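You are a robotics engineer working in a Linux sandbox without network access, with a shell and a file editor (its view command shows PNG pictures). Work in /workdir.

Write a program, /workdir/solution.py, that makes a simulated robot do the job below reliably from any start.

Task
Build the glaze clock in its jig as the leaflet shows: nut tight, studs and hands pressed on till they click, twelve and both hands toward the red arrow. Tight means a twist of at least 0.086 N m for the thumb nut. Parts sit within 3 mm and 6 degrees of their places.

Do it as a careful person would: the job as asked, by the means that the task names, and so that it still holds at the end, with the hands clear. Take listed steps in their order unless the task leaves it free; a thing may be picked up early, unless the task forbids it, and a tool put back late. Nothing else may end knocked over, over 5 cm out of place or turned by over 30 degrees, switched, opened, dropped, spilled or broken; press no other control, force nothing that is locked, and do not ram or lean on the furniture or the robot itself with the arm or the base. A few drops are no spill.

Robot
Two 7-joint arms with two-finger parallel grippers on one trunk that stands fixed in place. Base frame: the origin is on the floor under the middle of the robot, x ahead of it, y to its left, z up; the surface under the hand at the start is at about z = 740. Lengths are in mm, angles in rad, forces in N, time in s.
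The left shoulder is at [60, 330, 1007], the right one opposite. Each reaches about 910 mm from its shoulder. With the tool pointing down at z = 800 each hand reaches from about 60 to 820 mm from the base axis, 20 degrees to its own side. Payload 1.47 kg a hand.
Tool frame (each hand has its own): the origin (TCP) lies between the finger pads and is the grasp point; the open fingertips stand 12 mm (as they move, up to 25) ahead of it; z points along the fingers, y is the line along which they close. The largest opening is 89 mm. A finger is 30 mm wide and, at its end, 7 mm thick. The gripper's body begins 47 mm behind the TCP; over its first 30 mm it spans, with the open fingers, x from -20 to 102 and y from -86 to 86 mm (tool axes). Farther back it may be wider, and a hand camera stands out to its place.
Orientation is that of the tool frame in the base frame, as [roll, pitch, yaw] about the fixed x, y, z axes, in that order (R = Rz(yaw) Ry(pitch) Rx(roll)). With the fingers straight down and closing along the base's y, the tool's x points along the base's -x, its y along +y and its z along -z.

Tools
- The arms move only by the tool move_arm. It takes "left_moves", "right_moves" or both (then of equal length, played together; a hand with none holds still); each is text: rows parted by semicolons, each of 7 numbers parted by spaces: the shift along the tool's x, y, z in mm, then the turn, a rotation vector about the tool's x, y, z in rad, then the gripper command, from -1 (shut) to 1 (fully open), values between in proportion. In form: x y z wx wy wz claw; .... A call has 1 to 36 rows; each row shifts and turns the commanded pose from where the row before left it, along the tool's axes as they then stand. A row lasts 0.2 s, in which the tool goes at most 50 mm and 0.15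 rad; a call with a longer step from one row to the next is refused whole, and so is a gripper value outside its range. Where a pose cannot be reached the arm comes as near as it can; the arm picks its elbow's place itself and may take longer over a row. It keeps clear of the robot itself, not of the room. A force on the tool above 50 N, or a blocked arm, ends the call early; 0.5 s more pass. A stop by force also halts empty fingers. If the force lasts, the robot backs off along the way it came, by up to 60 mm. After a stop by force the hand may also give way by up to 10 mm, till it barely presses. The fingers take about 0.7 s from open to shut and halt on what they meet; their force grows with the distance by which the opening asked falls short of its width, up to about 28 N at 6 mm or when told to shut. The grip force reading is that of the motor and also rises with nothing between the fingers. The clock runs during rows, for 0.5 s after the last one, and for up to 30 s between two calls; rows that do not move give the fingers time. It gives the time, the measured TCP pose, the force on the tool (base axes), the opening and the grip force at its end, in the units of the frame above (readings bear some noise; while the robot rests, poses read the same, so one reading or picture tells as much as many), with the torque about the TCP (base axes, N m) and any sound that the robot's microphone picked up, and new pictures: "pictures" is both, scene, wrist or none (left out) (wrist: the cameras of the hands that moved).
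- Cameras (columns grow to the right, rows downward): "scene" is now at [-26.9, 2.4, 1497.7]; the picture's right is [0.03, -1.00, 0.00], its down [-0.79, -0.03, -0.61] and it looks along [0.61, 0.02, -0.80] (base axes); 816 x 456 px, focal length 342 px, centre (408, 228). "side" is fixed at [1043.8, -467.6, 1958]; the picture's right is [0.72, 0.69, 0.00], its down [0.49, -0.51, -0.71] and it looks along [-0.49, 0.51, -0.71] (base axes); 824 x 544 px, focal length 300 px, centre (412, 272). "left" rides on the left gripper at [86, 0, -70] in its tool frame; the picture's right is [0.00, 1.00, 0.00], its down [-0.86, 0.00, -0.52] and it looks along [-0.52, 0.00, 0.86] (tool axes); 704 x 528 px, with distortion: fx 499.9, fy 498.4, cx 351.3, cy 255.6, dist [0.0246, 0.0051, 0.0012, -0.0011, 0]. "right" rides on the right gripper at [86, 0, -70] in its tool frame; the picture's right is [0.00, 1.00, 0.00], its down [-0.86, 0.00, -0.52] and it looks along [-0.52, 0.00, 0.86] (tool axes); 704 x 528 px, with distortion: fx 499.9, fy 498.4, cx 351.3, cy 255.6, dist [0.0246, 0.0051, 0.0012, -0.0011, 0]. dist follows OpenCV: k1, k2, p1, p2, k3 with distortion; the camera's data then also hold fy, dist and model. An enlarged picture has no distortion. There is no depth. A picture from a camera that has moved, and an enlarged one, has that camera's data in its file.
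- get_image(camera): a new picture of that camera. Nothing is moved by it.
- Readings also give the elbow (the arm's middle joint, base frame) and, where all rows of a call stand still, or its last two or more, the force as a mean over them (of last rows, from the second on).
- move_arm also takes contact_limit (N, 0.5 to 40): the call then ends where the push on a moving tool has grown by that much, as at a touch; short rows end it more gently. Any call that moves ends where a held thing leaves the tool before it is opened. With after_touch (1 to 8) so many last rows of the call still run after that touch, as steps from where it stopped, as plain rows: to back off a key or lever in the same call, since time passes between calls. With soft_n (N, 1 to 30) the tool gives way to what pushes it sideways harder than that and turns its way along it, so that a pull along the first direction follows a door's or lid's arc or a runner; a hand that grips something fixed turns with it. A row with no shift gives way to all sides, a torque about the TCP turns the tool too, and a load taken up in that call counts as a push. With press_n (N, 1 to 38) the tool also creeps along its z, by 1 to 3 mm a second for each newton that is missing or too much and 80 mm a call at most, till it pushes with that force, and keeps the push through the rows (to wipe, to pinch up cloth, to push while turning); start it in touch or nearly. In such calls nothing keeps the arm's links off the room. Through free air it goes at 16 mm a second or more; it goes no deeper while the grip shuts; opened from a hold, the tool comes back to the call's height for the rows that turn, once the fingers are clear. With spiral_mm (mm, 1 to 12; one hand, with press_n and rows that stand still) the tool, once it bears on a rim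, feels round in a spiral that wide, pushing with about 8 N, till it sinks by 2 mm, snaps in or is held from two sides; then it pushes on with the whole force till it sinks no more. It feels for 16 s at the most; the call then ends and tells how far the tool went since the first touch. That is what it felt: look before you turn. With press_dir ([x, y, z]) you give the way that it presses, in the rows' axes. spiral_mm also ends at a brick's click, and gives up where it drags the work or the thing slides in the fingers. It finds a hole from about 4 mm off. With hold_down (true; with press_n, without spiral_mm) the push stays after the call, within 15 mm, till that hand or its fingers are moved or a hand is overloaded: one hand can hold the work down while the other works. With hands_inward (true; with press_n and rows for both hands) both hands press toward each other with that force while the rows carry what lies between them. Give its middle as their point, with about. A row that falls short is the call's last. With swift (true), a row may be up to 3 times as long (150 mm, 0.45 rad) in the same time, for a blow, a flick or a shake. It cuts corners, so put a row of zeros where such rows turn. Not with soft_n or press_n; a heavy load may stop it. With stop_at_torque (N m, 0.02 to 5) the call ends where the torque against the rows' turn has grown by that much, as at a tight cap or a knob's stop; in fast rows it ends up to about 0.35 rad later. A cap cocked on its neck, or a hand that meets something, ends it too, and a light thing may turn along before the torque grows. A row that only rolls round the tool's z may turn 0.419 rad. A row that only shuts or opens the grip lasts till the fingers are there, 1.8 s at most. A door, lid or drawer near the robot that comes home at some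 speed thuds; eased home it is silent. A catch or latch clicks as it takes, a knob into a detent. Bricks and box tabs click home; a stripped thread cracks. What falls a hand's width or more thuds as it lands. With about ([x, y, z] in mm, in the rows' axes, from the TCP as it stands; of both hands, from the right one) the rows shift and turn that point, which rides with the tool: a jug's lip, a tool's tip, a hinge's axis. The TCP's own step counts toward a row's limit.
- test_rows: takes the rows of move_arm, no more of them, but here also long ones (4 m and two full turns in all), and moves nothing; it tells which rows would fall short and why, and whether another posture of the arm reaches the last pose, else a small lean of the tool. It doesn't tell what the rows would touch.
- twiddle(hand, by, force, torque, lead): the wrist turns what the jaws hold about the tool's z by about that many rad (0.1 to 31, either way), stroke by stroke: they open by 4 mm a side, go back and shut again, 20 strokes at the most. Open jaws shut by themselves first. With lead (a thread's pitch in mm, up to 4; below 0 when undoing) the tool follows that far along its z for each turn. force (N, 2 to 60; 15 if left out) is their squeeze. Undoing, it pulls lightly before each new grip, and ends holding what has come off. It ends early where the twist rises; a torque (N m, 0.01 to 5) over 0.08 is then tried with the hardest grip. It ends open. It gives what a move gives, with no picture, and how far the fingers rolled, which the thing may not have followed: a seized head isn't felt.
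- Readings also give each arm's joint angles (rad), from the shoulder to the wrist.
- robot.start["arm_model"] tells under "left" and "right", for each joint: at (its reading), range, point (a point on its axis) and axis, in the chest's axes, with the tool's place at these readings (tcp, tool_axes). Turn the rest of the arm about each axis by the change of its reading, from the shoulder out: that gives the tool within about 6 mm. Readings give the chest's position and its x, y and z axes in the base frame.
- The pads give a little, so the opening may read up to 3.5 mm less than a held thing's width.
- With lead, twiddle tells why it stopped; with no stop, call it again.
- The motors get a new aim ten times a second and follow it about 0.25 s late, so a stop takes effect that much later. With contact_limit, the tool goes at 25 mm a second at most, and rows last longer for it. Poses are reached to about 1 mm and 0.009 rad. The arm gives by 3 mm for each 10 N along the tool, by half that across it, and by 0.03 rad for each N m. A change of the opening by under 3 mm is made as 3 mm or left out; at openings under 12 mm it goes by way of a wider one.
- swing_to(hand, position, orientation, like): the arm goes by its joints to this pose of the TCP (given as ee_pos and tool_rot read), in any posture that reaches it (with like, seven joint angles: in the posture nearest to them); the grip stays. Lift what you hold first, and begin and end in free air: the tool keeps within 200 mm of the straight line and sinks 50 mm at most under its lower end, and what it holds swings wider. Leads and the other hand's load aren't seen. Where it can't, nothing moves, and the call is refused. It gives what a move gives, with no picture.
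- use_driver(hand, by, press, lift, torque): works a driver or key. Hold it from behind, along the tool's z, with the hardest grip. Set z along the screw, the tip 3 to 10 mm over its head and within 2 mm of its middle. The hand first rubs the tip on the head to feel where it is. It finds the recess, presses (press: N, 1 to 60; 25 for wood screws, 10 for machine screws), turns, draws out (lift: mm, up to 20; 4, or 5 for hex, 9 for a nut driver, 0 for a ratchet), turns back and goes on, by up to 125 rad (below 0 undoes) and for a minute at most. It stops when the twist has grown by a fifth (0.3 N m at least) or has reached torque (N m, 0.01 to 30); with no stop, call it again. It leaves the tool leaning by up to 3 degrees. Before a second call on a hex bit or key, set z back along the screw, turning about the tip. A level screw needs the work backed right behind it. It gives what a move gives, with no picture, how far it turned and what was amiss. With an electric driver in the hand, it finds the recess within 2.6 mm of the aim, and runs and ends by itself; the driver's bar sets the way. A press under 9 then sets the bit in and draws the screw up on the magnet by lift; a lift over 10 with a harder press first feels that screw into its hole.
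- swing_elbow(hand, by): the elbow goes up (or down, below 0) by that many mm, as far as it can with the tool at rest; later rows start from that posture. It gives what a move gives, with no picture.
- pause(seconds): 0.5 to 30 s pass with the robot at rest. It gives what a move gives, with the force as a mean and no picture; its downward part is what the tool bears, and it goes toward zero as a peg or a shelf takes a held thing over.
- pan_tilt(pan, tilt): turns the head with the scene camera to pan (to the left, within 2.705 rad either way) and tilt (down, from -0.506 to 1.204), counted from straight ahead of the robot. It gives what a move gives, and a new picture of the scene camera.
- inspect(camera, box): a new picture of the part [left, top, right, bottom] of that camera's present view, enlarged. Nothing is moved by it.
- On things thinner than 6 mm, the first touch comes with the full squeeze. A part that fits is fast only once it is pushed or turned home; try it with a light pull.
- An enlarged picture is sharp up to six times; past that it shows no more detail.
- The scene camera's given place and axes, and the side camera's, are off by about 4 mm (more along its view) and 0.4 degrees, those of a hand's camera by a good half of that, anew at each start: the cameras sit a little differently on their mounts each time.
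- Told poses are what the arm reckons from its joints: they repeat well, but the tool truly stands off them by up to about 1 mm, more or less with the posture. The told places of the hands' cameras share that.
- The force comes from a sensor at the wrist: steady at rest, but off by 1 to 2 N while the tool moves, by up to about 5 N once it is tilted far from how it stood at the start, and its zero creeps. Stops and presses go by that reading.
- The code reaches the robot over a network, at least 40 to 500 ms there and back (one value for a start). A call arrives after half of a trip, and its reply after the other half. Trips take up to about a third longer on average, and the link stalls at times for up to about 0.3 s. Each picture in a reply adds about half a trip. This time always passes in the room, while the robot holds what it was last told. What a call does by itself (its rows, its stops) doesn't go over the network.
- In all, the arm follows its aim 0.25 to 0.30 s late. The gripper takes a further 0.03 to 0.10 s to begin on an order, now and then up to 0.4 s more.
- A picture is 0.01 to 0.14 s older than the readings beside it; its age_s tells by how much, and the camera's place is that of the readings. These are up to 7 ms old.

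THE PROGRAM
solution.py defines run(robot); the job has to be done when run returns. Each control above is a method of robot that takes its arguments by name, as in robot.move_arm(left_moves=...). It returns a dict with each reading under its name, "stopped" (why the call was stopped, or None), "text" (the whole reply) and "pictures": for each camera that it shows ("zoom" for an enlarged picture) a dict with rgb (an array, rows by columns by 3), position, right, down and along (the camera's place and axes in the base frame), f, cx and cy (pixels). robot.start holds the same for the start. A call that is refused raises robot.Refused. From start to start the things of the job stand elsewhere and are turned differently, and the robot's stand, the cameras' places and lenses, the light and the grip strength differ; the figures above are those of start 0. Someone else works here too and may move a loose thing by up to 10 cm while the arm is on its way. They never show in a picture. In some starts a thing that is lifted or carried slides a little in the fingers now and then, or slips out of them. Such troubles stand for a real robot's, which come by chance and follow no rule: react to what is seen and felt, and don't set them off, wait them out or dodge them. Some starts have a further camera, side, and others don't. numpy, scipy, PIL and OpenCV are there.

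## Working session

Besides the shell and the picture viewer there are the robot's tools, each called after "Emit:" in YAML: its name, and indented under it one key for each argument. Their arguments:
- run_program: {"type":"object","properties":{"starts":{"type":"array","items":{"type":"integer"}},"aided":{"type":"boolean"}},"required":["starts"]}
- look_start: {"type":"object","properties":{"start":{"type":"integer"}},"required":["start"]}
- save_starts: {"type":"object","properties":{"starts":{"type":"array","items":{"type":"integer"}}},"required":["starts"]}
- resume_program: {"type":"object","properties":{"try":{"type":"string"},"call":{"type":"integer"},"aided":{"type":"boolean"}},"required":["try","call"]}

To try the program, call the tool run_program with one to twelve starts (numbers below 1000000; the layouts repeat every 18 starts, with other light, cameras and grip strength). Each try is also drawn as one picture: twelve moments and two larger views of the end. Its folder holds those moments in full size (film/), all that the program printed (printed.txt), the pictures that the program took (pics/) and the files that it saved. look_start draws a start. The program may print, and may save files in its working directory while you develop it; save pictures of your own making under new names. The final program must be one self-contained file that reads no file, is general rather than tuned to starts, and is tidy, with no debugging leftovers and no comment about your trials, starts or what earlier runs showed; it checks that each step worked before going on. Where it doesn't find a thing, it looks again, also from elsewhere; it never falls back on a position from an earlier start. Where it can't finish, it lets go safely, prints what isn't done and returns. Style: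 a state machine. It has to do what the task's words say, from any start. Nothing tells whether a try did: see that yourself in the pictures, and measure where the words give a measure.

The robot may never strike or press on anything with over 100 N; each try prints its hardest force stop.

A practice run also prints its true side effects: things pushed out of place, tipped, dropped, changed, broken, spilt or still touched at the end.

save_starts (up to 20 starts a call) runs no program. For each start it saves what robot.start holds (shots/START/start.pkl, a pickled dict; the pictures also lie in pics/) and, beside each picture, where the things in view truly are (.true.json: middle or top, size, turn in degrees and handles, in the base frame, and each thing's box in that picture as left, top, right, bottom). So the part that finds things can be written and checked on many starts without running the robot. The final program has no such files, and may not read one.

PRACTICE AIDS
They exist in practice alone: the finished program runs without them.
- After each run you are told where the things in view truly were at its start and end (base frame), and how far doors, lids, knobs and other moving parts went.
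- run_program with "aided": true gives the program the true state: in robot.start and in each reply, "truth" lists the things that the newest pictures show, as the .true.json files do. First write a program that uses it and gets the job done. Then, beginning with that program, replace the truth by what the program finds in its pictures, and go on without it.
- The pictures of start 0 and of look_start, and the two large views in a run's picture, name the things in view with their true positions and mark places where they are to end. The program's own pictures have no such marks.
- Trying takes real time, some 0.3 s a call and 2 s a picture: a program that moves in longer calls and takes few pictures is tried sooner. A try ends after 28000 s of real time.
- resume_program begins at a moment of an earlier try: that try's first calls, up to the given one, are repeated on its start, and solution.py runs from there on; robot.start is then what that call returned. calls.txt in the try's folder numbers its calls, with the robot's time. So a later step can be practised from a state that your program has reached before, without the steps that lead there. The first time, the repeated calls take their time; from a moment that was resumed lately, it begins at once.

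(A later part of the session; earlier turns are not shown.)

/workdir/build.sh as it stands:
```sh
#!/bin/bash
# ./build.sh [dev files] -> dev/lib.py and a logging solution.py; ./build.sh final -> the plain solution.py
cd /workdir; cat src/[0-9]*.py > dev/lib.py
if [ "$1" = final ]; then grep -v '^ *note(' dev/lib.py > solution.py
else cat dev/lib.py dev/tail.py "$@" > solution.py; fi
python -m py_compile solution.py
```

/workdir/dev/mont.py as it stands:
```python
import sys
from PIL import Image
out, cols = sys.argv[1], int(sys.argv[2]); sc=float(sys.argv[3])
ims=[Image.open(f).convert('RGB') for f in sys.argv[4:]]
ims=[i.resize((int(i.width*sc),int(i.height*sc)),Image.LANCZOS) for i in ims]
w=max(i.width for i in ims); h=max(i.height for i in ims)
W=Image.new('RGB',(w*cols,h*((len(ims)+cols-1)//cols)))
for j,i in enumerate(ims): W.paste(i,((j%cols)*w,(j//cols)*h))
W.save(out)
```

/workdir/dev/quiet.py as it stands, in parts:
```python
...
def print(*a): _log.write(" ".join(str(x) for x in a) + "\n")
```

Emit:
run_program:
  starts: [111,112,113,114,115,116,117,118,119,120,121,122]

```text
start 111: the program ran to its end; ended at 1147 s after 651 calls; force stops 0; side effects: none; picture: runs/041_start111/film.png
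truly, at the start (base frame, mm): clock movement middle [395.0, 215.0, 765.0], turned 12.0 degrees; clock face middle [582.0, 185.0, 750.0], turned -99.0 degrees; brass washer middle [475.0, -176.0, 759.0], turned -90.0 degrees; thumb nut middle [475.0, -222.0, 762.0], turned -90.0 degrees; hour stud middle [617.0, -452.0, 748.0], turned 44.0 degrees; hour stud middle [350.0, -374.0, 748.0], turned 147.0 degrees; hour stud middle [563.0, -379.0, 748.0], turned 60.0 degrees; hour stud middle [697.0, -3.0, 748.0], turned 139.0 degrees; hour stud middle [555.0, -208.0, 748.0], turned -145.0 degrees; hour stud middle [660.0, -429.0, 748.0], turned -28.0 degrees; hour stud middle [417.0, -364.0, 748.0], turned -26.0 degrees; hour stud middle [385.0, -179.0, 748.0], turned 17.0 degrees; hour stud middle [433.0, -124.0, 748.0], turned 137.0 degrees; hour stud middle [488.0, -110.0, 748.0], turned 24.0 degrees; hour stud middle [722.0, -252.0, 748.0], turned 106.0 degrees; hour stud middle [372.0, -106.0, 748.0], turned -29.0 degrees
truly, at the end (base frame, mm): clock movement middle [574.0, 0.0, 777.0], turned -89.0 degrees; clock face middle [566.0, 0.0, 778.0], turned -89.0 degrees; brass washer middle [566.0, 0.0, 775.0], turned -78.0 degrees; thumb nut middle [565.0, 0.0, 780.0], turned -61.0 degrees; hour stud middle [627.0, 1.0, 779.0], turned 85.0 degrees; hour stud middle [619.0, -29.0, 779.0], turned -179.0 degrees; hour stud middle [597.0, -52.0, 779.0], turned 17.0 degrees; hour stud middle [567.0, -61.0, 779.0], turned -28.0 degrees; hour stud middle [536.0, -53.0, 779.0], turned -128.0 degrees; hour stud middle [513.0, -31.0, 779.0], turned 109.0 degrees; hour stud middle [505.0, -1.0, 779.0], turned 86.0 degrees; hour stud middle [512.0, 30.0, 779.0], turned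 31.0 degrees; hour stud middle [534.0, 52.0, 779.0], turned 24.0 degrees; hour stud middle [565.0, 61.0, 779.0], turned -16.0 degrees; hour stud middle [595.0, 53.0, 779.0], turned 119.0 degrees; hour stud middle [618.0, 32.0, 779.0], turned 97.0 degrees
The clock is built.

start 112: the program ran to its end; ended at 1424 s after 734 calls; force stops 0; side effects: none; picture: runs/041_start112/film.png
truly, at the start (base frame, mm): clock movement middle [503.0, 33.0, 765.0], turned 4.0 degrees; clock face middle [591.0, 429.0, 750.0], turned -152.0 degrees; brass washer middle [561.0, -94.0, 759.0], turned -90.0 degrees; thumb nut middle [561.0, -140.0, 762.0], turned -90.0 degrees; hour stud middle [445.0, -109.0, 748.0], turned -112.0 degrees; hour stud middle [672.0, -340.0, 748.0], turned 45.0 degrees; hour stud middle [606.0, -278.0, 748.0], turned 110.0 degrees; hour stud middle [794.0, 45.0, 748.0], turned -123.0 degrees; hour stud middle [494.0, -59.0, 748.0], turned -63.0 degrees; hour stud middle [664.0, -87.0, 750.0], turned 163.0 degrees; hour stud middle [625.0, -3.0, 748.0], turned 58.0 degrees; hour stud middle [768.0, -54.0, 748.0], turned -152.0 degrees; hour stud middle [602.0, 227.0, 748.0], turned 162.0 degrees; hour stud middle [785.0, -172.0, 748.0], turned -155.0 degrees; hour stud middle [818.0, -217.0, 748.0], turned 91.0 degrees; hour stud middle [708.0, -2.0, 748.0], turned 11.0 degrees
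truly, at the end (base frame, mm): clock movement middle [674.0, 100.0, 777.0], turned -89.0 degrees; clock face middle [666.0, 99.0, 778.0], turned -89.0 degrees; brass washer middle [665.0, 99.0, 775.0], turned -68.0 degrees; thumb nut middle [665.0, 100.0, 780.0], turned -84.0 degrees; hour stud middle [727.0, 100.0, 779.0], turned 80.0 degrees; hour stud middle [719.0, 70.0, 779.0], turned 48.0 degrees; hour stud middle [697.0, 47.0, 779.0], turned 8.0 degrees; hour stud middle [667.0, 38.0, 779.0], turned 146.0 degrees; hour stud middle [636.0, 46.0, 779.0], turned 155.0 degrees; hour stud middle [613.0, 68.0, 779.0], turned -45.0 degrees; hour stud middle [605.0, 98.0, 779.0], turned 99.0 degrees; hour stud middle [612.0, 129.0, 779.0], turned 30.0 degrees; hour stud middle [634.0, 151.0, 779.0], turned 21.0 degrees; hour stud middle [665.0, 160.0, 779.0], turned 32.0 degrees; hour stud middle [695.0, 152.0, 779.0], turned 139.0 degrees; hour stud middle [718.0, 131.0, 779.0], turned -54.0 degrees
The clock is built.

start 113: the program ran to its end; ended at 1554 s after 775 calls; force stops 0; side effects: none; picture: runs/041_start113/film.png
truly, at the start (base frame, mm): clock movement middle [450.0, -47.0, 765.0], turned -120.0 degrees; clock face middle [613.0, 150.0, 750.0], turned -175.0 degrees; brass washer middle [525.0, -226.0, 759.0], turned -90.0 degrees; thumb nut middle [525.0, -272.0, 762.0], turned -90.0 degrees; hour stud middle [622.0, -454.0, 748.0], turned -109.0 degrees; hour stud middle [606.0, -281.0, 748.0], turned 82.0 degrees; hour stud middle [447.0, -99.0, 748.0], turned 64.0 degrees; hour stud middle [459.0, -319.0, 748.0], turned -26.0 degrees; hour stud middle [737.0, -66.0, 748.0], turned 175.0 degrees; hour stud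 middle [551.0, -418.0, 748.0], turned 97.0 degrees; hour stud middle [614.0, -149.0, 748.0], turned 154.0 degrees; hour stud middle [467.0, -204.0, 748.0], turned 31.0 degrees; hour stud middle [437.0, 40.0, 748.0], turned 162.0 degrees; hour stud middle [450.0, -232.0, 748.0], turned 99.0 degrees; hour stud middle [725.0, -178.0, 748.0], turned -158.0 degrees; hour stud middle [454.0, -263.0, 748.0], turned -23.0 degrees
truly, at the end (base frame, mm): clock movement middle [624.0, -50.0, 777.0], turned -89.0 degrees; clock face middle [615.0, -50.0, 778.0], turned -90.0 degrees; brass washer middle [615.0, -50.0, 775.0], turned -76.0 degrees; thumb nut middle [615.0, -50.0, 780.0], turned -80.0 degrees; hour stud middle [676.0, -50.0, 779.0], turned -97.0 degrees; hour stud middle [668.0, -80.0, 779.0], turned 63.0 degrees; hour stud middle [646.0, -103.0, 779.0], turned -138.0 degrees; hour stud middle [615.0, -111.0, 779.0], turned 11.0 degrees; hour stud middle [585.0, -102.0, 779.0], turned -93.0 degrees; hour stud middle [562.0, -80.0, 779.0], turned -68.0 degrees; hour stud middle [554.0, -49.0, 779.0], turned 84.0 degrees; hour stud middle [563.0, -19.0, 779.0], turned -162.0 degrees; hour stud middle [585.0, 3.0, 779.0], turned 44.0 degrees; hour stud middle [616.0, 11.0, 779.0], turned -12.0 degrees; hour stud middle [646.0, 3.0, 779.0], turned -38.0 degrees; hour stud middle [668.0, -19.0, 779.0], turned 23.0 degrees
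The clock is built.

start 114: the program ran to its end; ended at 1214 s after 700 calls; force stops 0; side effects: none; picture: runs/041_start114/film.png
truly, at the start (base frame, mm): clock movement middle [301.0, 191.0, 765.0], turned 142.0 degrees; clock face middle [453.0, 262.0, 750.0], turned -178.0 degrees; brass washer middle [389.0, -135.0, 759.0], turned -88.0 degrees; thumb nut middle [390.0, -181.0, 762.0], turned -88.0 degrees; hour stud middle [282.0, 53.0, 748.0], turned 162.0 degrees; hour stud middle [246.0, -99.0, 748.0], turned 82.0 degrees; hour stud middle [344.0, -199.0, 748.0], turned -45.0 degrees; hour stud middle [624.0, 43.0, 748.0], turned -53.0 degrees; hour stud middle [358.0, -125.0, 748.0], turned 46.0 degrees; hour stud middle [305.0, -25.0, 748.0], turned 41.0 degrees; hour stud middle [560.0, -396.0, 748.0], turned 14.0 degrees; hour stud middle [533.0, -333.0, 748.0], turned -90.0 degrees; hour stud middle [328.0, 67.0, 749.0], turned 163.0 degrees; hour stud middle [441.0, -371.0, 748.0], turned -167.0 degrees; hour stud middle [572.0, -43.0, 748.0], turned -67.0 degrees; hour stud middle [403.0, -82.0, 748.0], turned -31.0 degrees
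truly, at the end (base frame, mm): clock movement middle [474.0, 50.0, 777.0], turned -89.0 degrees; clock face middle [465.0, 50.0, 778.0], turned -89.0 degrees; brass washer middle [465.0, 50.0, 775.0], turned -48.0 degrees; thumb nut middle [465.0, 50.0, 780.0], turned -87.0 degrees; hour stud middle [526.0, 51.0, 779.0], turned 101.0 degrees; hour stud middle [518.0, 20.0, 779.0], turned 71.0 degrees; hour stud middle [496.0, -2.0, 779.0], turned 43.0 degrees; hour stud middle [466.0, -11.0, 779.0], turned 13.0 degrees; hour stud middle [435.0, -3.0, 779.0], turned -34.0 degrees; hour stud middle [413.0, 19.0, 779.0], turned 141.0 degrees; hour stud middle [404.0, 49.0, 779.0], turned 83.0 degrees; hour stud middle [412.0, 80.0, 779.0], turned 55.0 degrees; hour stud middle [434.0, 103.0, 779.0], turned 75.0 degrees; hour stud middle [465.0, 111.0, 779.0], turned 21.0 degrees; hour stud middle [495.0, 103.0, 779.0], turned -180.0 degrees; hour stud middle [518.0, 81.0, 779.0], turned 98.0 degrees
The clock is built.

start 115: the program ran to its end; ended at 1408 s after 740 calls; force stops 0; side effects: none; picture: runs/041_start115/film.png
truly, at the start (base frame, mm): clock movement middle [419.0, 205.0, 765.0], turned -30.0 degrees; clock face middle [569.0, 314.0, 750.0], turned -2.0 degrees; brass washer middle [398.0, -156.0, 759.0], turned -90.0 degrees; thumb nut middle [398.0, -202.0, 762.0], turned -90.0 degrees; hour stud middle [366.0, 9.0, 748.0], turned 10.0 degrees; hour stud middle [592.0, -35.0, 750.0], turned 97.0 degrees; hour stud middle [353.0, -320.0, 748.0], turned 20.0 degrees; hour stud middle [462.0, -55.0, 748.0], turned -137.0 degrees; hour stud middle [383.0, 119.0, 748.0], turned 171.0 degrees; hour stud middle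 [348.0, -93.0, 748.0], turned -71.0 degrees; hour stud middle [646.0, -364.0, 748.0], turned -36.0 degrees; hour stud middle [649.0, -59.0, 748.0], turned -6.0 degrees; hour stud middle [311.0, 143.0, 748.0], turned 97.0 degrees; hour stud middle [349.0, -216.0, 748.0], turned 41.0 degrees; hour stud middle [421.0, -35.0, 749.0], turned -115.0 degrees; hour stud middle [410.0, -120.0, 748.0], turned 140.0 degrees
truly, at the end (base frame, mm): clock movement middle [524.0, 50.0, 777.0], turned -89.0 degrees; clock face middle [516.0, 49.0, 778.0], turned -90.0 degrees; brass washer middle [515.0, 50.0, 775.0], turned -75.0 degrees; thumb nut middle [515.0, 50.0, 780.0], turned -97.0 degrees; hour stud middle [577.0, 50.0, 779.0], turned 79.0 degrees; hour stud middle [568.0, 19.0, 779.0], turned 52.0 degrees; hour stud middle [546.0, -3.0, 779.0], turned 19.0 degrees; hour stud middle [516.0, -12.0, 779.0], turned -12.0 degrees; hour stud middle [485.0, -4.0, 779.0], turned -40.0 degrees; hour stud middle [463.0, 19.0, 779.0], turned 99.0 degrees; hour stud middle [455.0, 49.0, 779.0], turned 102.0 degrees; hour stud middle [463.0, 80.0, 779.0], turned 67.0 degrees; hour stud middle [485.0, 102.0, 779.0], turned 42.0 degrees; hour stud middle [515.0, 110.0, 779.0], turned -7.0 degrees; hour stud middle [546.0, 102.0, 779.0], turned -7.0 degrees; hour stud middle [568.0, 80.0, 779.0], turned 165.0 degrees
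The clock is built.

start 116: the program ran to its end; ended at 1381 s after 761 calls; force stops 0; side effects: none; picture: runs/041_start116/film.png
truly, at the start (base frame, mm): clock movement middle [498.0, 242.0, 765.0], turned -23.0 degrees; clock face middle [668.0, 399.0, 750.0], turned -155.0 degrees; brass washer middle [541.0, -61.0, 759.0], turned -88.0 degrees; thumb nut middle [543.0, -107.0, 762.0], turned -88.0 degrees; hour stud middle [585.0, -21.0, 748.0], turned 146.0 degrees; hour stud middle [496.0, -46.0, 748.0], turned -2.0 degrees; hour stud middle [447.0, -122.0, 748.0], turned 89.0 degrees; hour stud middle [521.0, -352.0, 748.0], turned 133.0 degrees; hour stud middle [508.0, 38.0, 748.0], turned 8.0 degrees; hour stud middle [796.0, 107.0, 748.0], turned 146.0 degrees; hour stud middle [783.0, -127.0, 748.0], turned -107.0 degrees; hour stud middle [717.0, -327.0, 748.0], turned -35.0 degrees; hour stud middle [624.0, -140.0, 750.0], turned 157.0 degrees; hour stud middle [811.0, -276.0, 748.0], turned 143.0 degrees; hour stud middle [777.0, -250.0, 748.0], turned -45.0 degrees; hour stud middle [617.0, -62.0, 748.0], turned 111.0 degrees
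truly, at the end (base frame, mm): clock movement middle [674.0, 100.0, 777.0], turned -88.0 degrees; clock face middle [666.0, 99.0, 778.0], turned -90.0 degrees; brass washer middle [665.0, 100.0, 775.0], turned -69.0 degrees; thumb nut middle [665.0, 100.0, 780.0], turned -77.0 degrees; hour stud middle [727.0, 99.0, 779.0], turned 93.0 degrees; hour stud middle [718.0, 69.0, 779.0], turned 56.0 degrees; hour stud middle [696.0, 47.0, 779.0], turned 43.0 degrees; hour stud middle [666.0, 38.0, 779.0], turned 8.0 degrees; hour stud middle [635.0, 47.0, 779.0], turned 156.0 degrees; hour stud middle [613.0, 69.0, 779.0], turned 98.0 degrees; hour stud middle [605.0, 99.0, 779.0], turned -116.0 degrees; hour stud middle [613.0, 130.0, 779.0], turned 47.0 degrees; hour stud middle [635.0, 152.0, 779.0], turned 0.0 degrees; hour stud middle [666.0, 160.0, 779.0], turned -20.0 degrees; hour stud middle [696.0, 152.0, 779.0], turned 144.0 degrees; hour stud middle [718.0, 130.0, 779.0], turned -176.0 degrees
The clock is built.

start 117: the program ran to its end; ended at 1294 s after 671 calls; force stops 0; side effects: none; picture: runs/041_start117/film.png
truly, at the start (base frame, mm): clock movement middle [410.0, 145.0, 765.0], turned 11.0 degrees; clock face middle [512.0, 356.0, 750.0], turned 131.0 degrees; brass washer middle [469.0, -135.0, 759.0], turned -93.0 degrees; thumb nut middle [467.0, -181.0, 762.0], turned -93.0 degrees; hour stud middle [394.0, -3.0, 748.0], turned 177.0 degrees; hour stud middle [696.0, 155.0, 748.0], turned 110.0 degrees; hour stud middle [384.0, -232.0, 748.0], turned 78.0 degrees; hour stud middle [375.0, -134.0, 748.0], turned -49.0 degrees; hour stud middle [591.0, -45.0, 748.0], turned 168.0 degrees; hour stud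 middle [484.0, -328.0, 748.0], turned -16.0 degrees; hour stud middle [393.0, -54.0, 748.0], turned -60.0 degrees; hour stud middle [397.0, -359.0, 748.0], turned -101.0 degrees; hour stud middle [597.0, -383.0, 748.0], turned 26.0 degrees; hour stud middle [713.0, -197.0, 748.0], turned -56.0 degrees; hour stud middle [665.0, -48.0, 748.0], turned -123.0 degrees; hour stud middle [466.0, -39.0, 748.0], turned 15.0 degrees
truly, at the end (base frame, mm): clock movement middle [574.0, 50.0, 777.0], turned -89.0 degrees; clock face middle [565.0, 50.0, 778.0], turned -89.0 degrees; brass washer middle [565.0, 50.0, 775.0], turned -82.0 degrees; thumb nut middle [565.0, 50.0, 780.0], turned -105.0 degrees; hour stud middle [626.0, 51.0, 779.0], turned 78.0 degrees; hour stud middle [619.0, 20.0, 779.0], turned 51.0 degrees; hour stud middle [597.0, -2.0, 779.0], turned 43.0 degrees; hour stud middle [566.0, -11.0, 779.0], turned -7.0 degrees; hour stud middle [536.0, -3.0, 779.0], turned 102.0 degrees; hour stud middle [513.0, 19.0, 779.0], turned -174.0 degrees; hour stud middle [504.0, 49.0, 779.0], turned 99.0 degrees; hour stud middle [512.0, 80.0, 779.0], turned 50.0 degrees; hour stud middle [533.0, 103.0, 779.0], turned 23.0 degrees; hour stud middle [564.0, 111.0, 779.0], turned 45.0 degrees; hour stud middle [595.0, 103.0, 779.0], turned 139.0 degrees; hour stud middle [618.0, 81.0, 779.0], turned -147.0 degrees
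The clock is built.

start 118: the program ran to its end; ended at 1371 s after 789 calls; force stops 0; side effects: none; picture: runs/041_start118/film.png
truly, at the start (base frame, mm): clock movement middle [397.0, 52.0, 765.0], turned 63.0 degrees; clock face middle [538.0, 371.0, 750.0], turned 33.0 degrees; brass washer middle [420.0, -118.0, 759.0], turned -87.0 degrees; thumb nut middle [422.0, -164.0, 762.0], turned -87.0 degrees; hour stud middle [651.0, 137.0, 750.0], turned -119.0 degrees; hour stud middle [687.0, 35.0, 748.0], turned -20.0 degrees; hour stud middle [719.0, -153.0, 748.0], turned 86.0 degrees; hour stud middle [696.0, -28.0, 748.0], turned -36.0 degrees; hour stud middle [430.0, 165.0, 748.0], turned 148.0 degrees; hour stud middle [700.0, 22.0, 748.0], turned 153.0 degrees; hour stud middle [705.0, -119.0, 748.0], turned 16.0 degrees; hour stud middle [533.0, -76.0, 748.0], turned -4.0 degrees; hour stud middle [512.0, 152.0, 748.0], turned -31.0 degrees; hour stud middle [507.0, -345.0, 748.0], turned -61.0 degrees; hour stud middle [571.0, -340.0, 748.0], turned -155.0 degrees; hour stud middle [476.0, -315.0, 748.0], turned -95.0 degrees
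truly, at the end (base frame, mm): clock movement middle [574.0, 51.0, 777.0], turned -90.0 degrees; clock face middle [564.0, 51.0, 778.0], turned -91.0 degrees; brass washer middle [564.0, 51.0, 775.0], turned -81.0 degrees; thumb nut middle [565.0, 51.0, 780.0], turned -91.0 degrees; hour stud middle [625.0, 49.0, 779.0], turned -122.0 degrees; hour stud middle [616.0, 19.0, 779.0], turned -166.0 degrees; hour stud middle [593.0, -3.0, 779.0], turned 20.0 degrees; hour stud middle [563.0, -10.0, 779.0], turned 10.0 degrees; hour stud middle [532.0, -1.0, 779.0], turned -22.0 degrees; hour stud middle [511.0, 22.0, 779.0], turned 45.0 degrees; hour stud middle [503.0, 52.0, 779.0], turned 83.0 degrees; hour stud middle [512.0, 83.0, 779.0], turned 69.0 degrees; hour stud middle [535.0, 104.0, 779.0], turned 27.0 degrees; hour stud middle [566.0, 112.0, 779.0], turned 9.0 degrees; hour stud middle [596.0, 103.0, 779.0], turned 139.0 degrees; hour stud middle [618.0, 80.0, 779.0], turned 151.0 degrees
The clock is built.

start 119: the program ran to its end; ended at 1342 s after 666 calls; force stops 0; side effects: none; picture: runs/041_start119/film.png
truly, at the start (base frame, mm): clock movement middle [339.0, 83.0, 765.0], turned 180.0 degrees; clock face middle [467.0, 293.0, 750.0], turned 97.0 degrees; brass washer middle [425.0, -126.0, 759.0], turned -90.0 degrees; thumb nut middle [425.0, -172.0, 762.0], turned -90.0 degrees; hour stud middle [493.0, -34.0, 750.0], turned -116.0 degrees; hour stud middle [532.0, -396.0, 748.0], turned -94.0 degrees; hour stud middle [373.0, -72.0, 748.0], turned 19.0 degrees; hour stud middle [323.0, -175.0, 748.0], turned -64.0 degrees; hour stud middle [384.0, -31.0, 748.0], turned -26.0 degrees; hour stud middle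 [563.0, -71.0, 748.0], turned -31.0 degrees; hour stud middle [634.0, -363.0, 748.0], turned -28.0 degrees; hour stud middle [435.0, -36.0, 750.0], turned 68.0 degrees; hour stud middle [480.0, -376.0, 748.0], turned 166.0 degrees; hour stud middle [393.0, 89.0, 748.0], turned 171.0 degrees; hour stud middle [497.0, -332.0, 748.0], turned 150.0 degrees; hour stud middle [399.0, -310.0, 748.0], turned -167.0 degrees
truly, at the end (base frame, mm): clock movement middle [524.0, 50.0, 777.0], turned -89.0 degrees; clock face middle [515.0, 50.0, 778.0], turned -91.0 degrees; brass washer middle [516.0, 50.0, 775.0], turned -131.0 degrees; thumb nut middle [515.0, 50.0, 780.0], turned -82.0 degrees; hour stud middle [576.0, 49.0, 779.0], turned -68.0 degrees; hour stud middle [567.0, 18.0, 779.0], turned 46.0 degrees; hour stud middle [545.0, -4.0, 779.0], turned 40.0 degrees; hour stud middle [514.0, -11.0, 779.0], turned -10.0 degrees; hour stud middle [484.0, -3.0, 779.0], turned -36.0 degrees; hour stud middle [462.0, 20.0, 779.0], turned 106.0 degrees; hour stud middle [454.0, 51.0, 779.0], turned 77.0 degrees; hour stud middle [463.0, 81.0, 779.0], turned 85.0 degrees; hour stud middle [485.0, 103.0, 779.0], turned 41.0 degrees; hour stud middle [516.0, 111.0, 779.0], turned 39.0 degrees; hour stud middle [546.0, 102.0, 779.0], turned 180.0 degrees; hour stud middle [568.0, 79.0, 779.0], turned -69.0 degrees
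The clock is built.

start 120: the program ran to its end; ended at 1544 s after 764 calls; force stops 0; side effects: none; picture: runs/041_start120/film.png
truly, at the start (base frame, mm): clock movement middle [508.0, 25.0, 765.0], turned -153.0 degrees; clock face middle [629.0, 391.0, 750.0], turned 20.0 degrees; brass washer middle [526.0, -156.0, 759.0], turned -84.0 degrees; thumb nut middle [531.0, -202.0, 762.0], turned -84.0 degrees; hour stud middle [684.0, -67.0, 748.0], turned -10.0 degrees; hour stud middle [447.0, -207.0, 748.0], turned -62.0 degrees; hour stud middle [562.0, -53.0, 748.0], turned 13.0 degrees; hour stud middle [594.0, -98.0, 748.0], turned -19.0 degrees; hour stud middle [695.0, 148.0, 748.0], turned -19.0 degrees; hour stud middle [689.0, -381.0, 748.0], turned -17.0 degrees; hour stud middle [560.0, -109.0, 750.0], turned -76.0 degrees; hour stud middle [806.0, -213.0, 748.0], turned 35.0 degrees; hour stud middle [578.0, 226.0, 748.0], turned 5.0 degrees; hour stud middle [651.0, -71.0, 748.0], turned 4.0 degrees; hour stud middle [783.0, 58.0, 748.0], turned 13.0 degrees; hour stud middle [794.0, -35.0, 748.0], turned -98.0 degrees
truly, at the end (base frame, mm): clock movement middle [674.0, 50.0, 777.0], turned -89.0 degrees; clock face middle [666.0, 49.0, 778.0], turned -90.0 degrees; brass washer middle [665.0, 50.0, 775.0], turned -64.0 degrees; thumb nut middle [665.0, 50.0, 780.0], turned -72.0 degrees; hour stud middle [727.0, 49.0, 779.0], turned 82.0 degrees; hour stud middle [719.0, 19.0, 779.0], turned 52.0 degrees; hour stud middle [696.0, -3.0, 779.0], turned -119.0 degrees; hour stud middle [666.0, -12.0, 779.0], turned -6.0 degrees; hour stud middle [635.0, -3.0, 779.0], turned 4.0 degrees; hour stud middle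 [613.0, 19.0, 779.0], turned 115.0 degrees; hour stud middle [605.0, 50.0, 779.0], turned 77.0 degrees; hour stud middle [613.0, 80.0, 779.0], turned 32.0 degrees; hour stud middle [635.0, 102.0, 779.0], turned 38.0 degrees; hour stud middle [666.0, 110.0, 779.0], turned -6.0 degrees; hour stud middle [696.0, 102.0, 779.0], turned 121.0 degrees; hour stud middle [719.0, 80.0, 779.0], turned -180.0 degrees
The clock is built.

start 121: the program ran to its end; ended at 1315 s after 654 calls; force stops 0; side effects: none; picture: runs/041_start121/film.png
truly, at the start (base frame, mm): clock movement middle [416.0, 33.0, 765.0], turned -95.0 degrees; clock face middle [509.0, 330.0, 750.0], turned -6.0 degrees; brass washer middle [475.0, -76.0, 759.0], turned -90.0 degrees; thumb nut middle [475.0, -122.0, 762.0], turned -90.0 degrees; hour stud middle [685.0, -134.0, 748.0], turned 156.0 degrees; hour stud middle [415.0, -58.0, 748.0], turned -157.0 degrees; hour stud middle [496.0, -305.0, 748.0], turned 55.0 degrees; hour stud middle [407.0, 85.0, 748.0], turned 121.0 degrees; hour stud middle [529.0, -351.0, 748.0], turned -167.0 degrees; hour stud middle [617.0, -321.0, 748.0], turned -23.0 degrees; hour stud middle [476.0, 3.0, 748.0], turned -116.0 degrees; hour stud middle [578.0, -356.0, 748.0], turned 95.0 degrees; hour stud middle [684.0, 104.0, 750.0], turned 125.0 degrees; hour stud middle [402.0, -69.0, 748.0], turned -164.0 degrees; hour stud middle [387.0, -41.0, 750.0], turned -9.0 degrees; hour stud middle [686.0, 2.0, 748.0], turned 79.0 degrees
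truly, at the end (base frame, mm): clock movement middle [574.0, 100.0, 777.0], turned -89.0 degrees; clock face middle [566.0, 100.0, 778.0], turned -89.0 degrees; brass washer middle [565.0, 99.0, 775.0], turned 167.0 degrees; thumb nut middle [565.0, 100.0, 780.0], turned -104.0 degrees; hour stud middle [627.0, 101.0, 779.0], turned 77.0 degrees; hour stud middle [619.0, 70.0, 779.0], turned 134.0 degrees; hour stud middle [597.0, 47.0, 779.0], turned 33.0 degrees; hour stud middle [567.0, 39.0, 779.0], turned 9.0 degrees; hour stud middle [536.0, 46.0, 779.0], turned -17.0 degrees; hour stud middle [513.0, 68.0, 779.0], turned 117.0 degrees; hour stud middle [505.0, 99.0, 779.0], turned 161.0 degrees; hour stud middle [512.0, 129.0, 779.0], turned 69.0 degrees; hour stud middle [534.0, 152.0, 779.0], turned 79.0 degrees; hour stud middle [565.0, 161.0, 779.0], turned -5.0 degrees; hour stud middle [595.0, 153.0, 779.0], turned 19.0 degrees; hour stud middle [618.0, 131.0, 779.0], turned 118.0 degrees
The clock is built.

start 122: the program ran to its end; ended at 1414 s after 731 calls; force stops 0; side effects: none; picture: runs/041_start122/film.png
truly, at the start (base frame, mm): clock movement middle [452.0, 277.0, 765.0], turned 172.0 degrees; clock face middle [664.0, 502.0, 750.0], turned -179.0 degrees; brass washer middle [525.0, 24.0, 759.0], turned -90.0 degrees; thumb nut middle [525.0, -22.0, 762.0], turned -90.0 degrees; hour stud middle [752.0, 230.0, 748.0], turned 136.0 degrees; hour stud middle [502.0, 281.0, 748.0], turned -90.0 degrees; hour stud middle [460.0, -158.0, 748.0], turned 42.0 degrees; hour stud middle [537.0, 61.0, 748.0], turned -34.0 degrees; hour stud middle [638.0, -222.0, 751.0], turned 87.0 degrees; hour stud middle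 [761.0, -78.0, 748.0], turned 66.0 degrees; hour stud middle [644.0, -191.0, 748.0], turned -84.0 degrees; hour stud middle [773.0, -121.0, 749.0], turned -36.0 degrees; hour stud middle [455.0, 167.0, 748.0], turned 81.0 degrees; hour stud middle [404.0, 18.0, 748.0], turned 7.0 degrees; hour stud middle [773.0, 45.0, 748.0], turned 75.0 degrees; hour stud middle [704.0, -167.0, 748.0], turned 118.0 degrees
truly, at the end (base frame, mm): clock movement middle [624.0, 200.0, 777.0], turned -89.0 degrees; clock face middle [615.0, 200.0, 778.0], turned -91.0 degrees; brass washer middle [616.0, 200.0, 775.0], turned -70.0 degrees; thumb nut middle [615.0, 200.0, 780.0], turned -73.0 degrees; hour stud middle [676.0, 199.0, 779.0], turned 82.0 degrees; hour stud middle [668.0, 168.0, 779.0], turned 45.0 degrees; hour stud middle [645.0, 147.0, 779.0], turned 34.0 degrees; hour stud middle [614.0, 139.0, 779.0], turned -10.0 degrees; hour stud middle [584.0, 148.0, 779.0], turned 108.0 degrees; hour stud middle [562.0, 171.0, 779.0], turned 116.0 degrees; hour stud middle [554.0, 201.0, 779.0], turned 152.0 degrees; hour stud middle [563.0, 232.0, 779.0], turned 68.0 degrees; hour stud middle [586.0, 253.0, 779.0], turned 36.0 degrees; hour stud middle [617.0, 261.0, 779.0], turned 30.0 degrees; hour stud middle [647.0, 252.0, 779.0], turned 139.0 degrees; hour stud middle [669.0, 229.0, 779.0], turned 128.0 degrees
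The clock is built.
```

```bash
cd /workdir; python dev/sum.py 041 8; ./build.sh final && cp solution.py dev/final_041.py; python dev/mont.py /tmp/m.png 4 0.5 $(for d in runs/041_*; do ls $d/*final*.jpg; done); grep -n -i "note\b\|note(\|trial\|start [0-9]\|debug\|open(\|earlier\|truth\|traceback\|print(" solution.py
```

```text
041_start111 t=1147.3 shifts=5 rubs=5 faceyaw=[0.012]..[0.016] hands=['[0.016, -0.002, -0.003]']
  L273 t364.2 TAKE_STUD orange stud: the orange stud is no longer where it was
041_start112 t=1424.1 shifts=9 rubs=4 faceyaw=[0.003]..[0.019] hands=['[0.019, 0.002, 0.002]']
041_start113 t=1553.8 shifts=9 rubs=4 faceyaw=[-0.007]..[-0.003] hands=['[-0.003, -0.0, 0.001]']
  L150 t140.8 SET_ON face:  13 (right hand): the held thing left the tool; the commanded pose is now the measured one
  L151 t140.8 SET_ON face: the right arm was stopped in row 13 (right hand): the held thing left the tool; the commanded pose is now t
  L702 t939.8 SET_ON blue stud: the blue stud has turned too far in the fingers
  L1084 t1393.6 SET_ON black stud: the black stud has turned too far in the fingers
  L1095 t1404.2 SET_ON black stud: the right arm fell short of its goal
041_start114 t=1214.1 shifts=7 rubs=21 faceyaw=[-0.007]..[0.011] hands=['[0.011, -0.0, -0.01]']
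041_start115 t=1407.7 shifts=9 rubs=7 faceyaw=[0.004]..[0.001] hands=['[0.001, -0.0, -0.003]']
  L317 t428.4 SEARCH orange stud
  L797 t964.2 TAKE_STUD pink stud: the fingers met something beside the pink stud
041_start116 t=1380.5 shifts=8 rubs=2 faceyaw=[-0.003]..[-0.0] hands=['[-0.0, -0.002, -0.001]']
  L904 t1086.8 PRESS_HOME tan stud: heard: pop
  L918 t1090.0 PUSH_HOME white stud
  L942 t1104.0 PUSH_HOME tan stud
041_start117 t=1294.0 shifts=7 rubs=0 faceyaw=[0.003]..[0.017] hands=['[0.017, 0.001, 0.004]']
  L557 t729.8 TAKE_STUD blue stud: the blue stud is no longer where it was
041_start118 t=1370.8 shifts=9 rubs=6 faceyaw=[-0.008]..[-0.021] hands=['[-0.021, -0.001, -0.003]']
  L199 t211.4 SET_ON face: the face has turned too far in the fingers
  L202 t214.5 SET_ON face: w 12 (left hand): the held thing left the tool; the commanded pose is now the measured one
  L203 t214.5 SET_ON face: the left arm was stopped in row 12 (left hand): the held thing left the tool; the commanded pose is now the
  L1090 t1237.8 PRESS_HOME black stud: heard: pop
  L1105 t1242.6 PUSH_HOME red stud
  L1129 t1257.2 PUSH_HOME brown stud
  L1155 t1272.0 PUSH_HOME black stud
041_start119 t=1341.8 shifts=6 rubs=2 faceyaw=[0.003]..[-0.018] hands=['[-0.018, -0.0, 0.002]']
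  L64 t32.4 TAKE_LARGE_PART movement: the movement is no longer where it was
041_start120 t=1544.3 shifts=10 rubs=10 faceyaw=[-0.0]..[0.0] hands=['[0.0, -0.006, -0.0]']
  L123 t109.8 TAKE_STUD teal stud: the teal stud is no longer where it was
041_start121 t=1315.2 shifts=6 rubs=1 faceyaw=[-0.006]..[0.02] hands=['[0.02, -0.001, -0.006]']
041_start122 t=1413.6 shifts=8 rubs=3 faceyaw=[0.002]..[-0.021] hands=['[-0.021, -0.001, 0.005]']
  L59 t35.7 TAKE_LARGE_PART movement: the movement is no longer where it was
2321:            print(f"Not fitted: {', '.join(left)}; {self.trouble}.")
2323:            print(f"All parts are on, but not pointing to the arrow: {', '.join(self.astray)}.")
2325:            print("The clock is built.")
```

View /tmp/m.png

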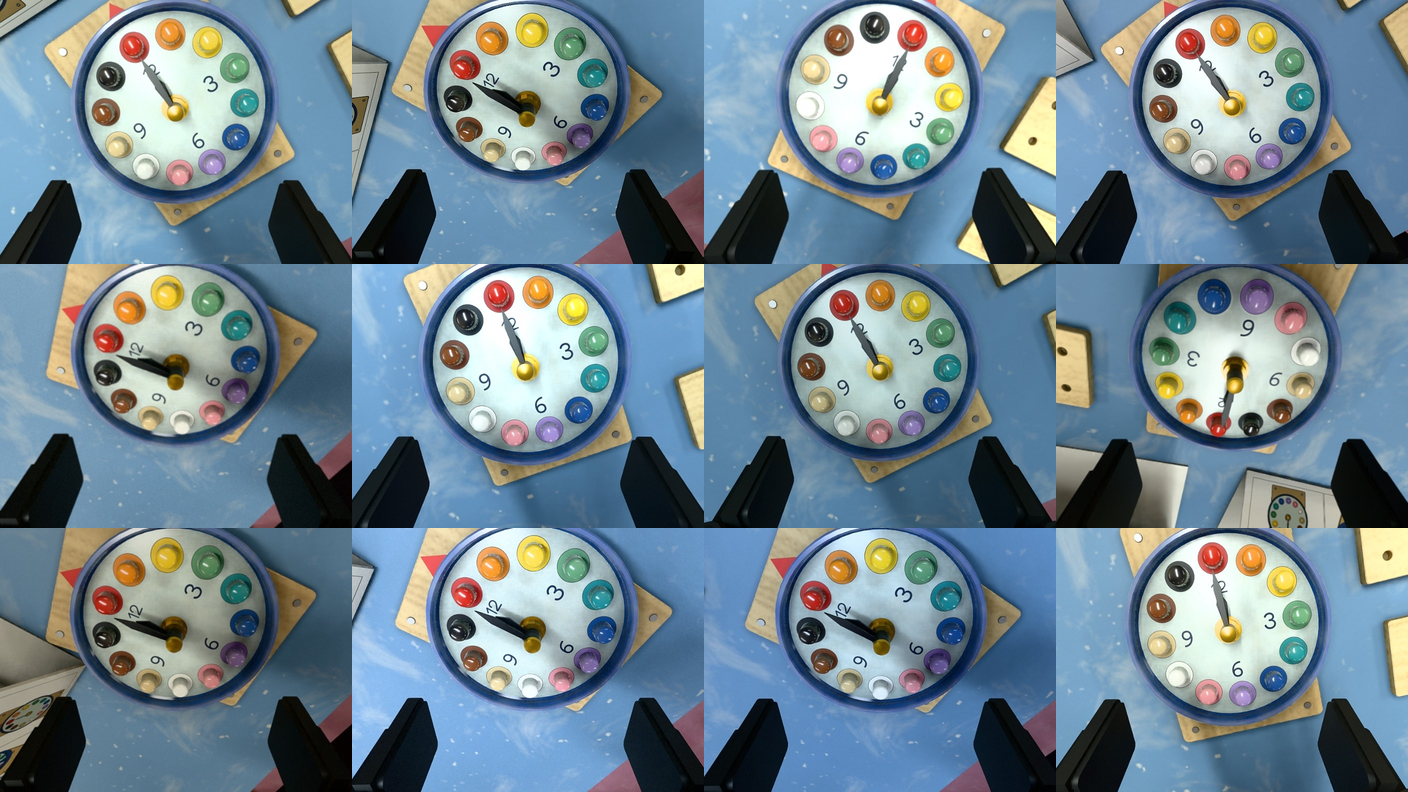

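```bash
cd /workdir && cmp solution.py dev/final_041.py && echo same && wc -l solution.py && python -c "import ast;ast.parse(open('solution.py').read());print('ok')" && grep -n "open(\|note(\|truth\|pickle\|imwrite\|\.save(" solution.py | head; ls
```

```text
same
2792 solution.py
ok
__pycache__
build.sh
dev
pics
runs
shots
solution.py
src
start0
view
```

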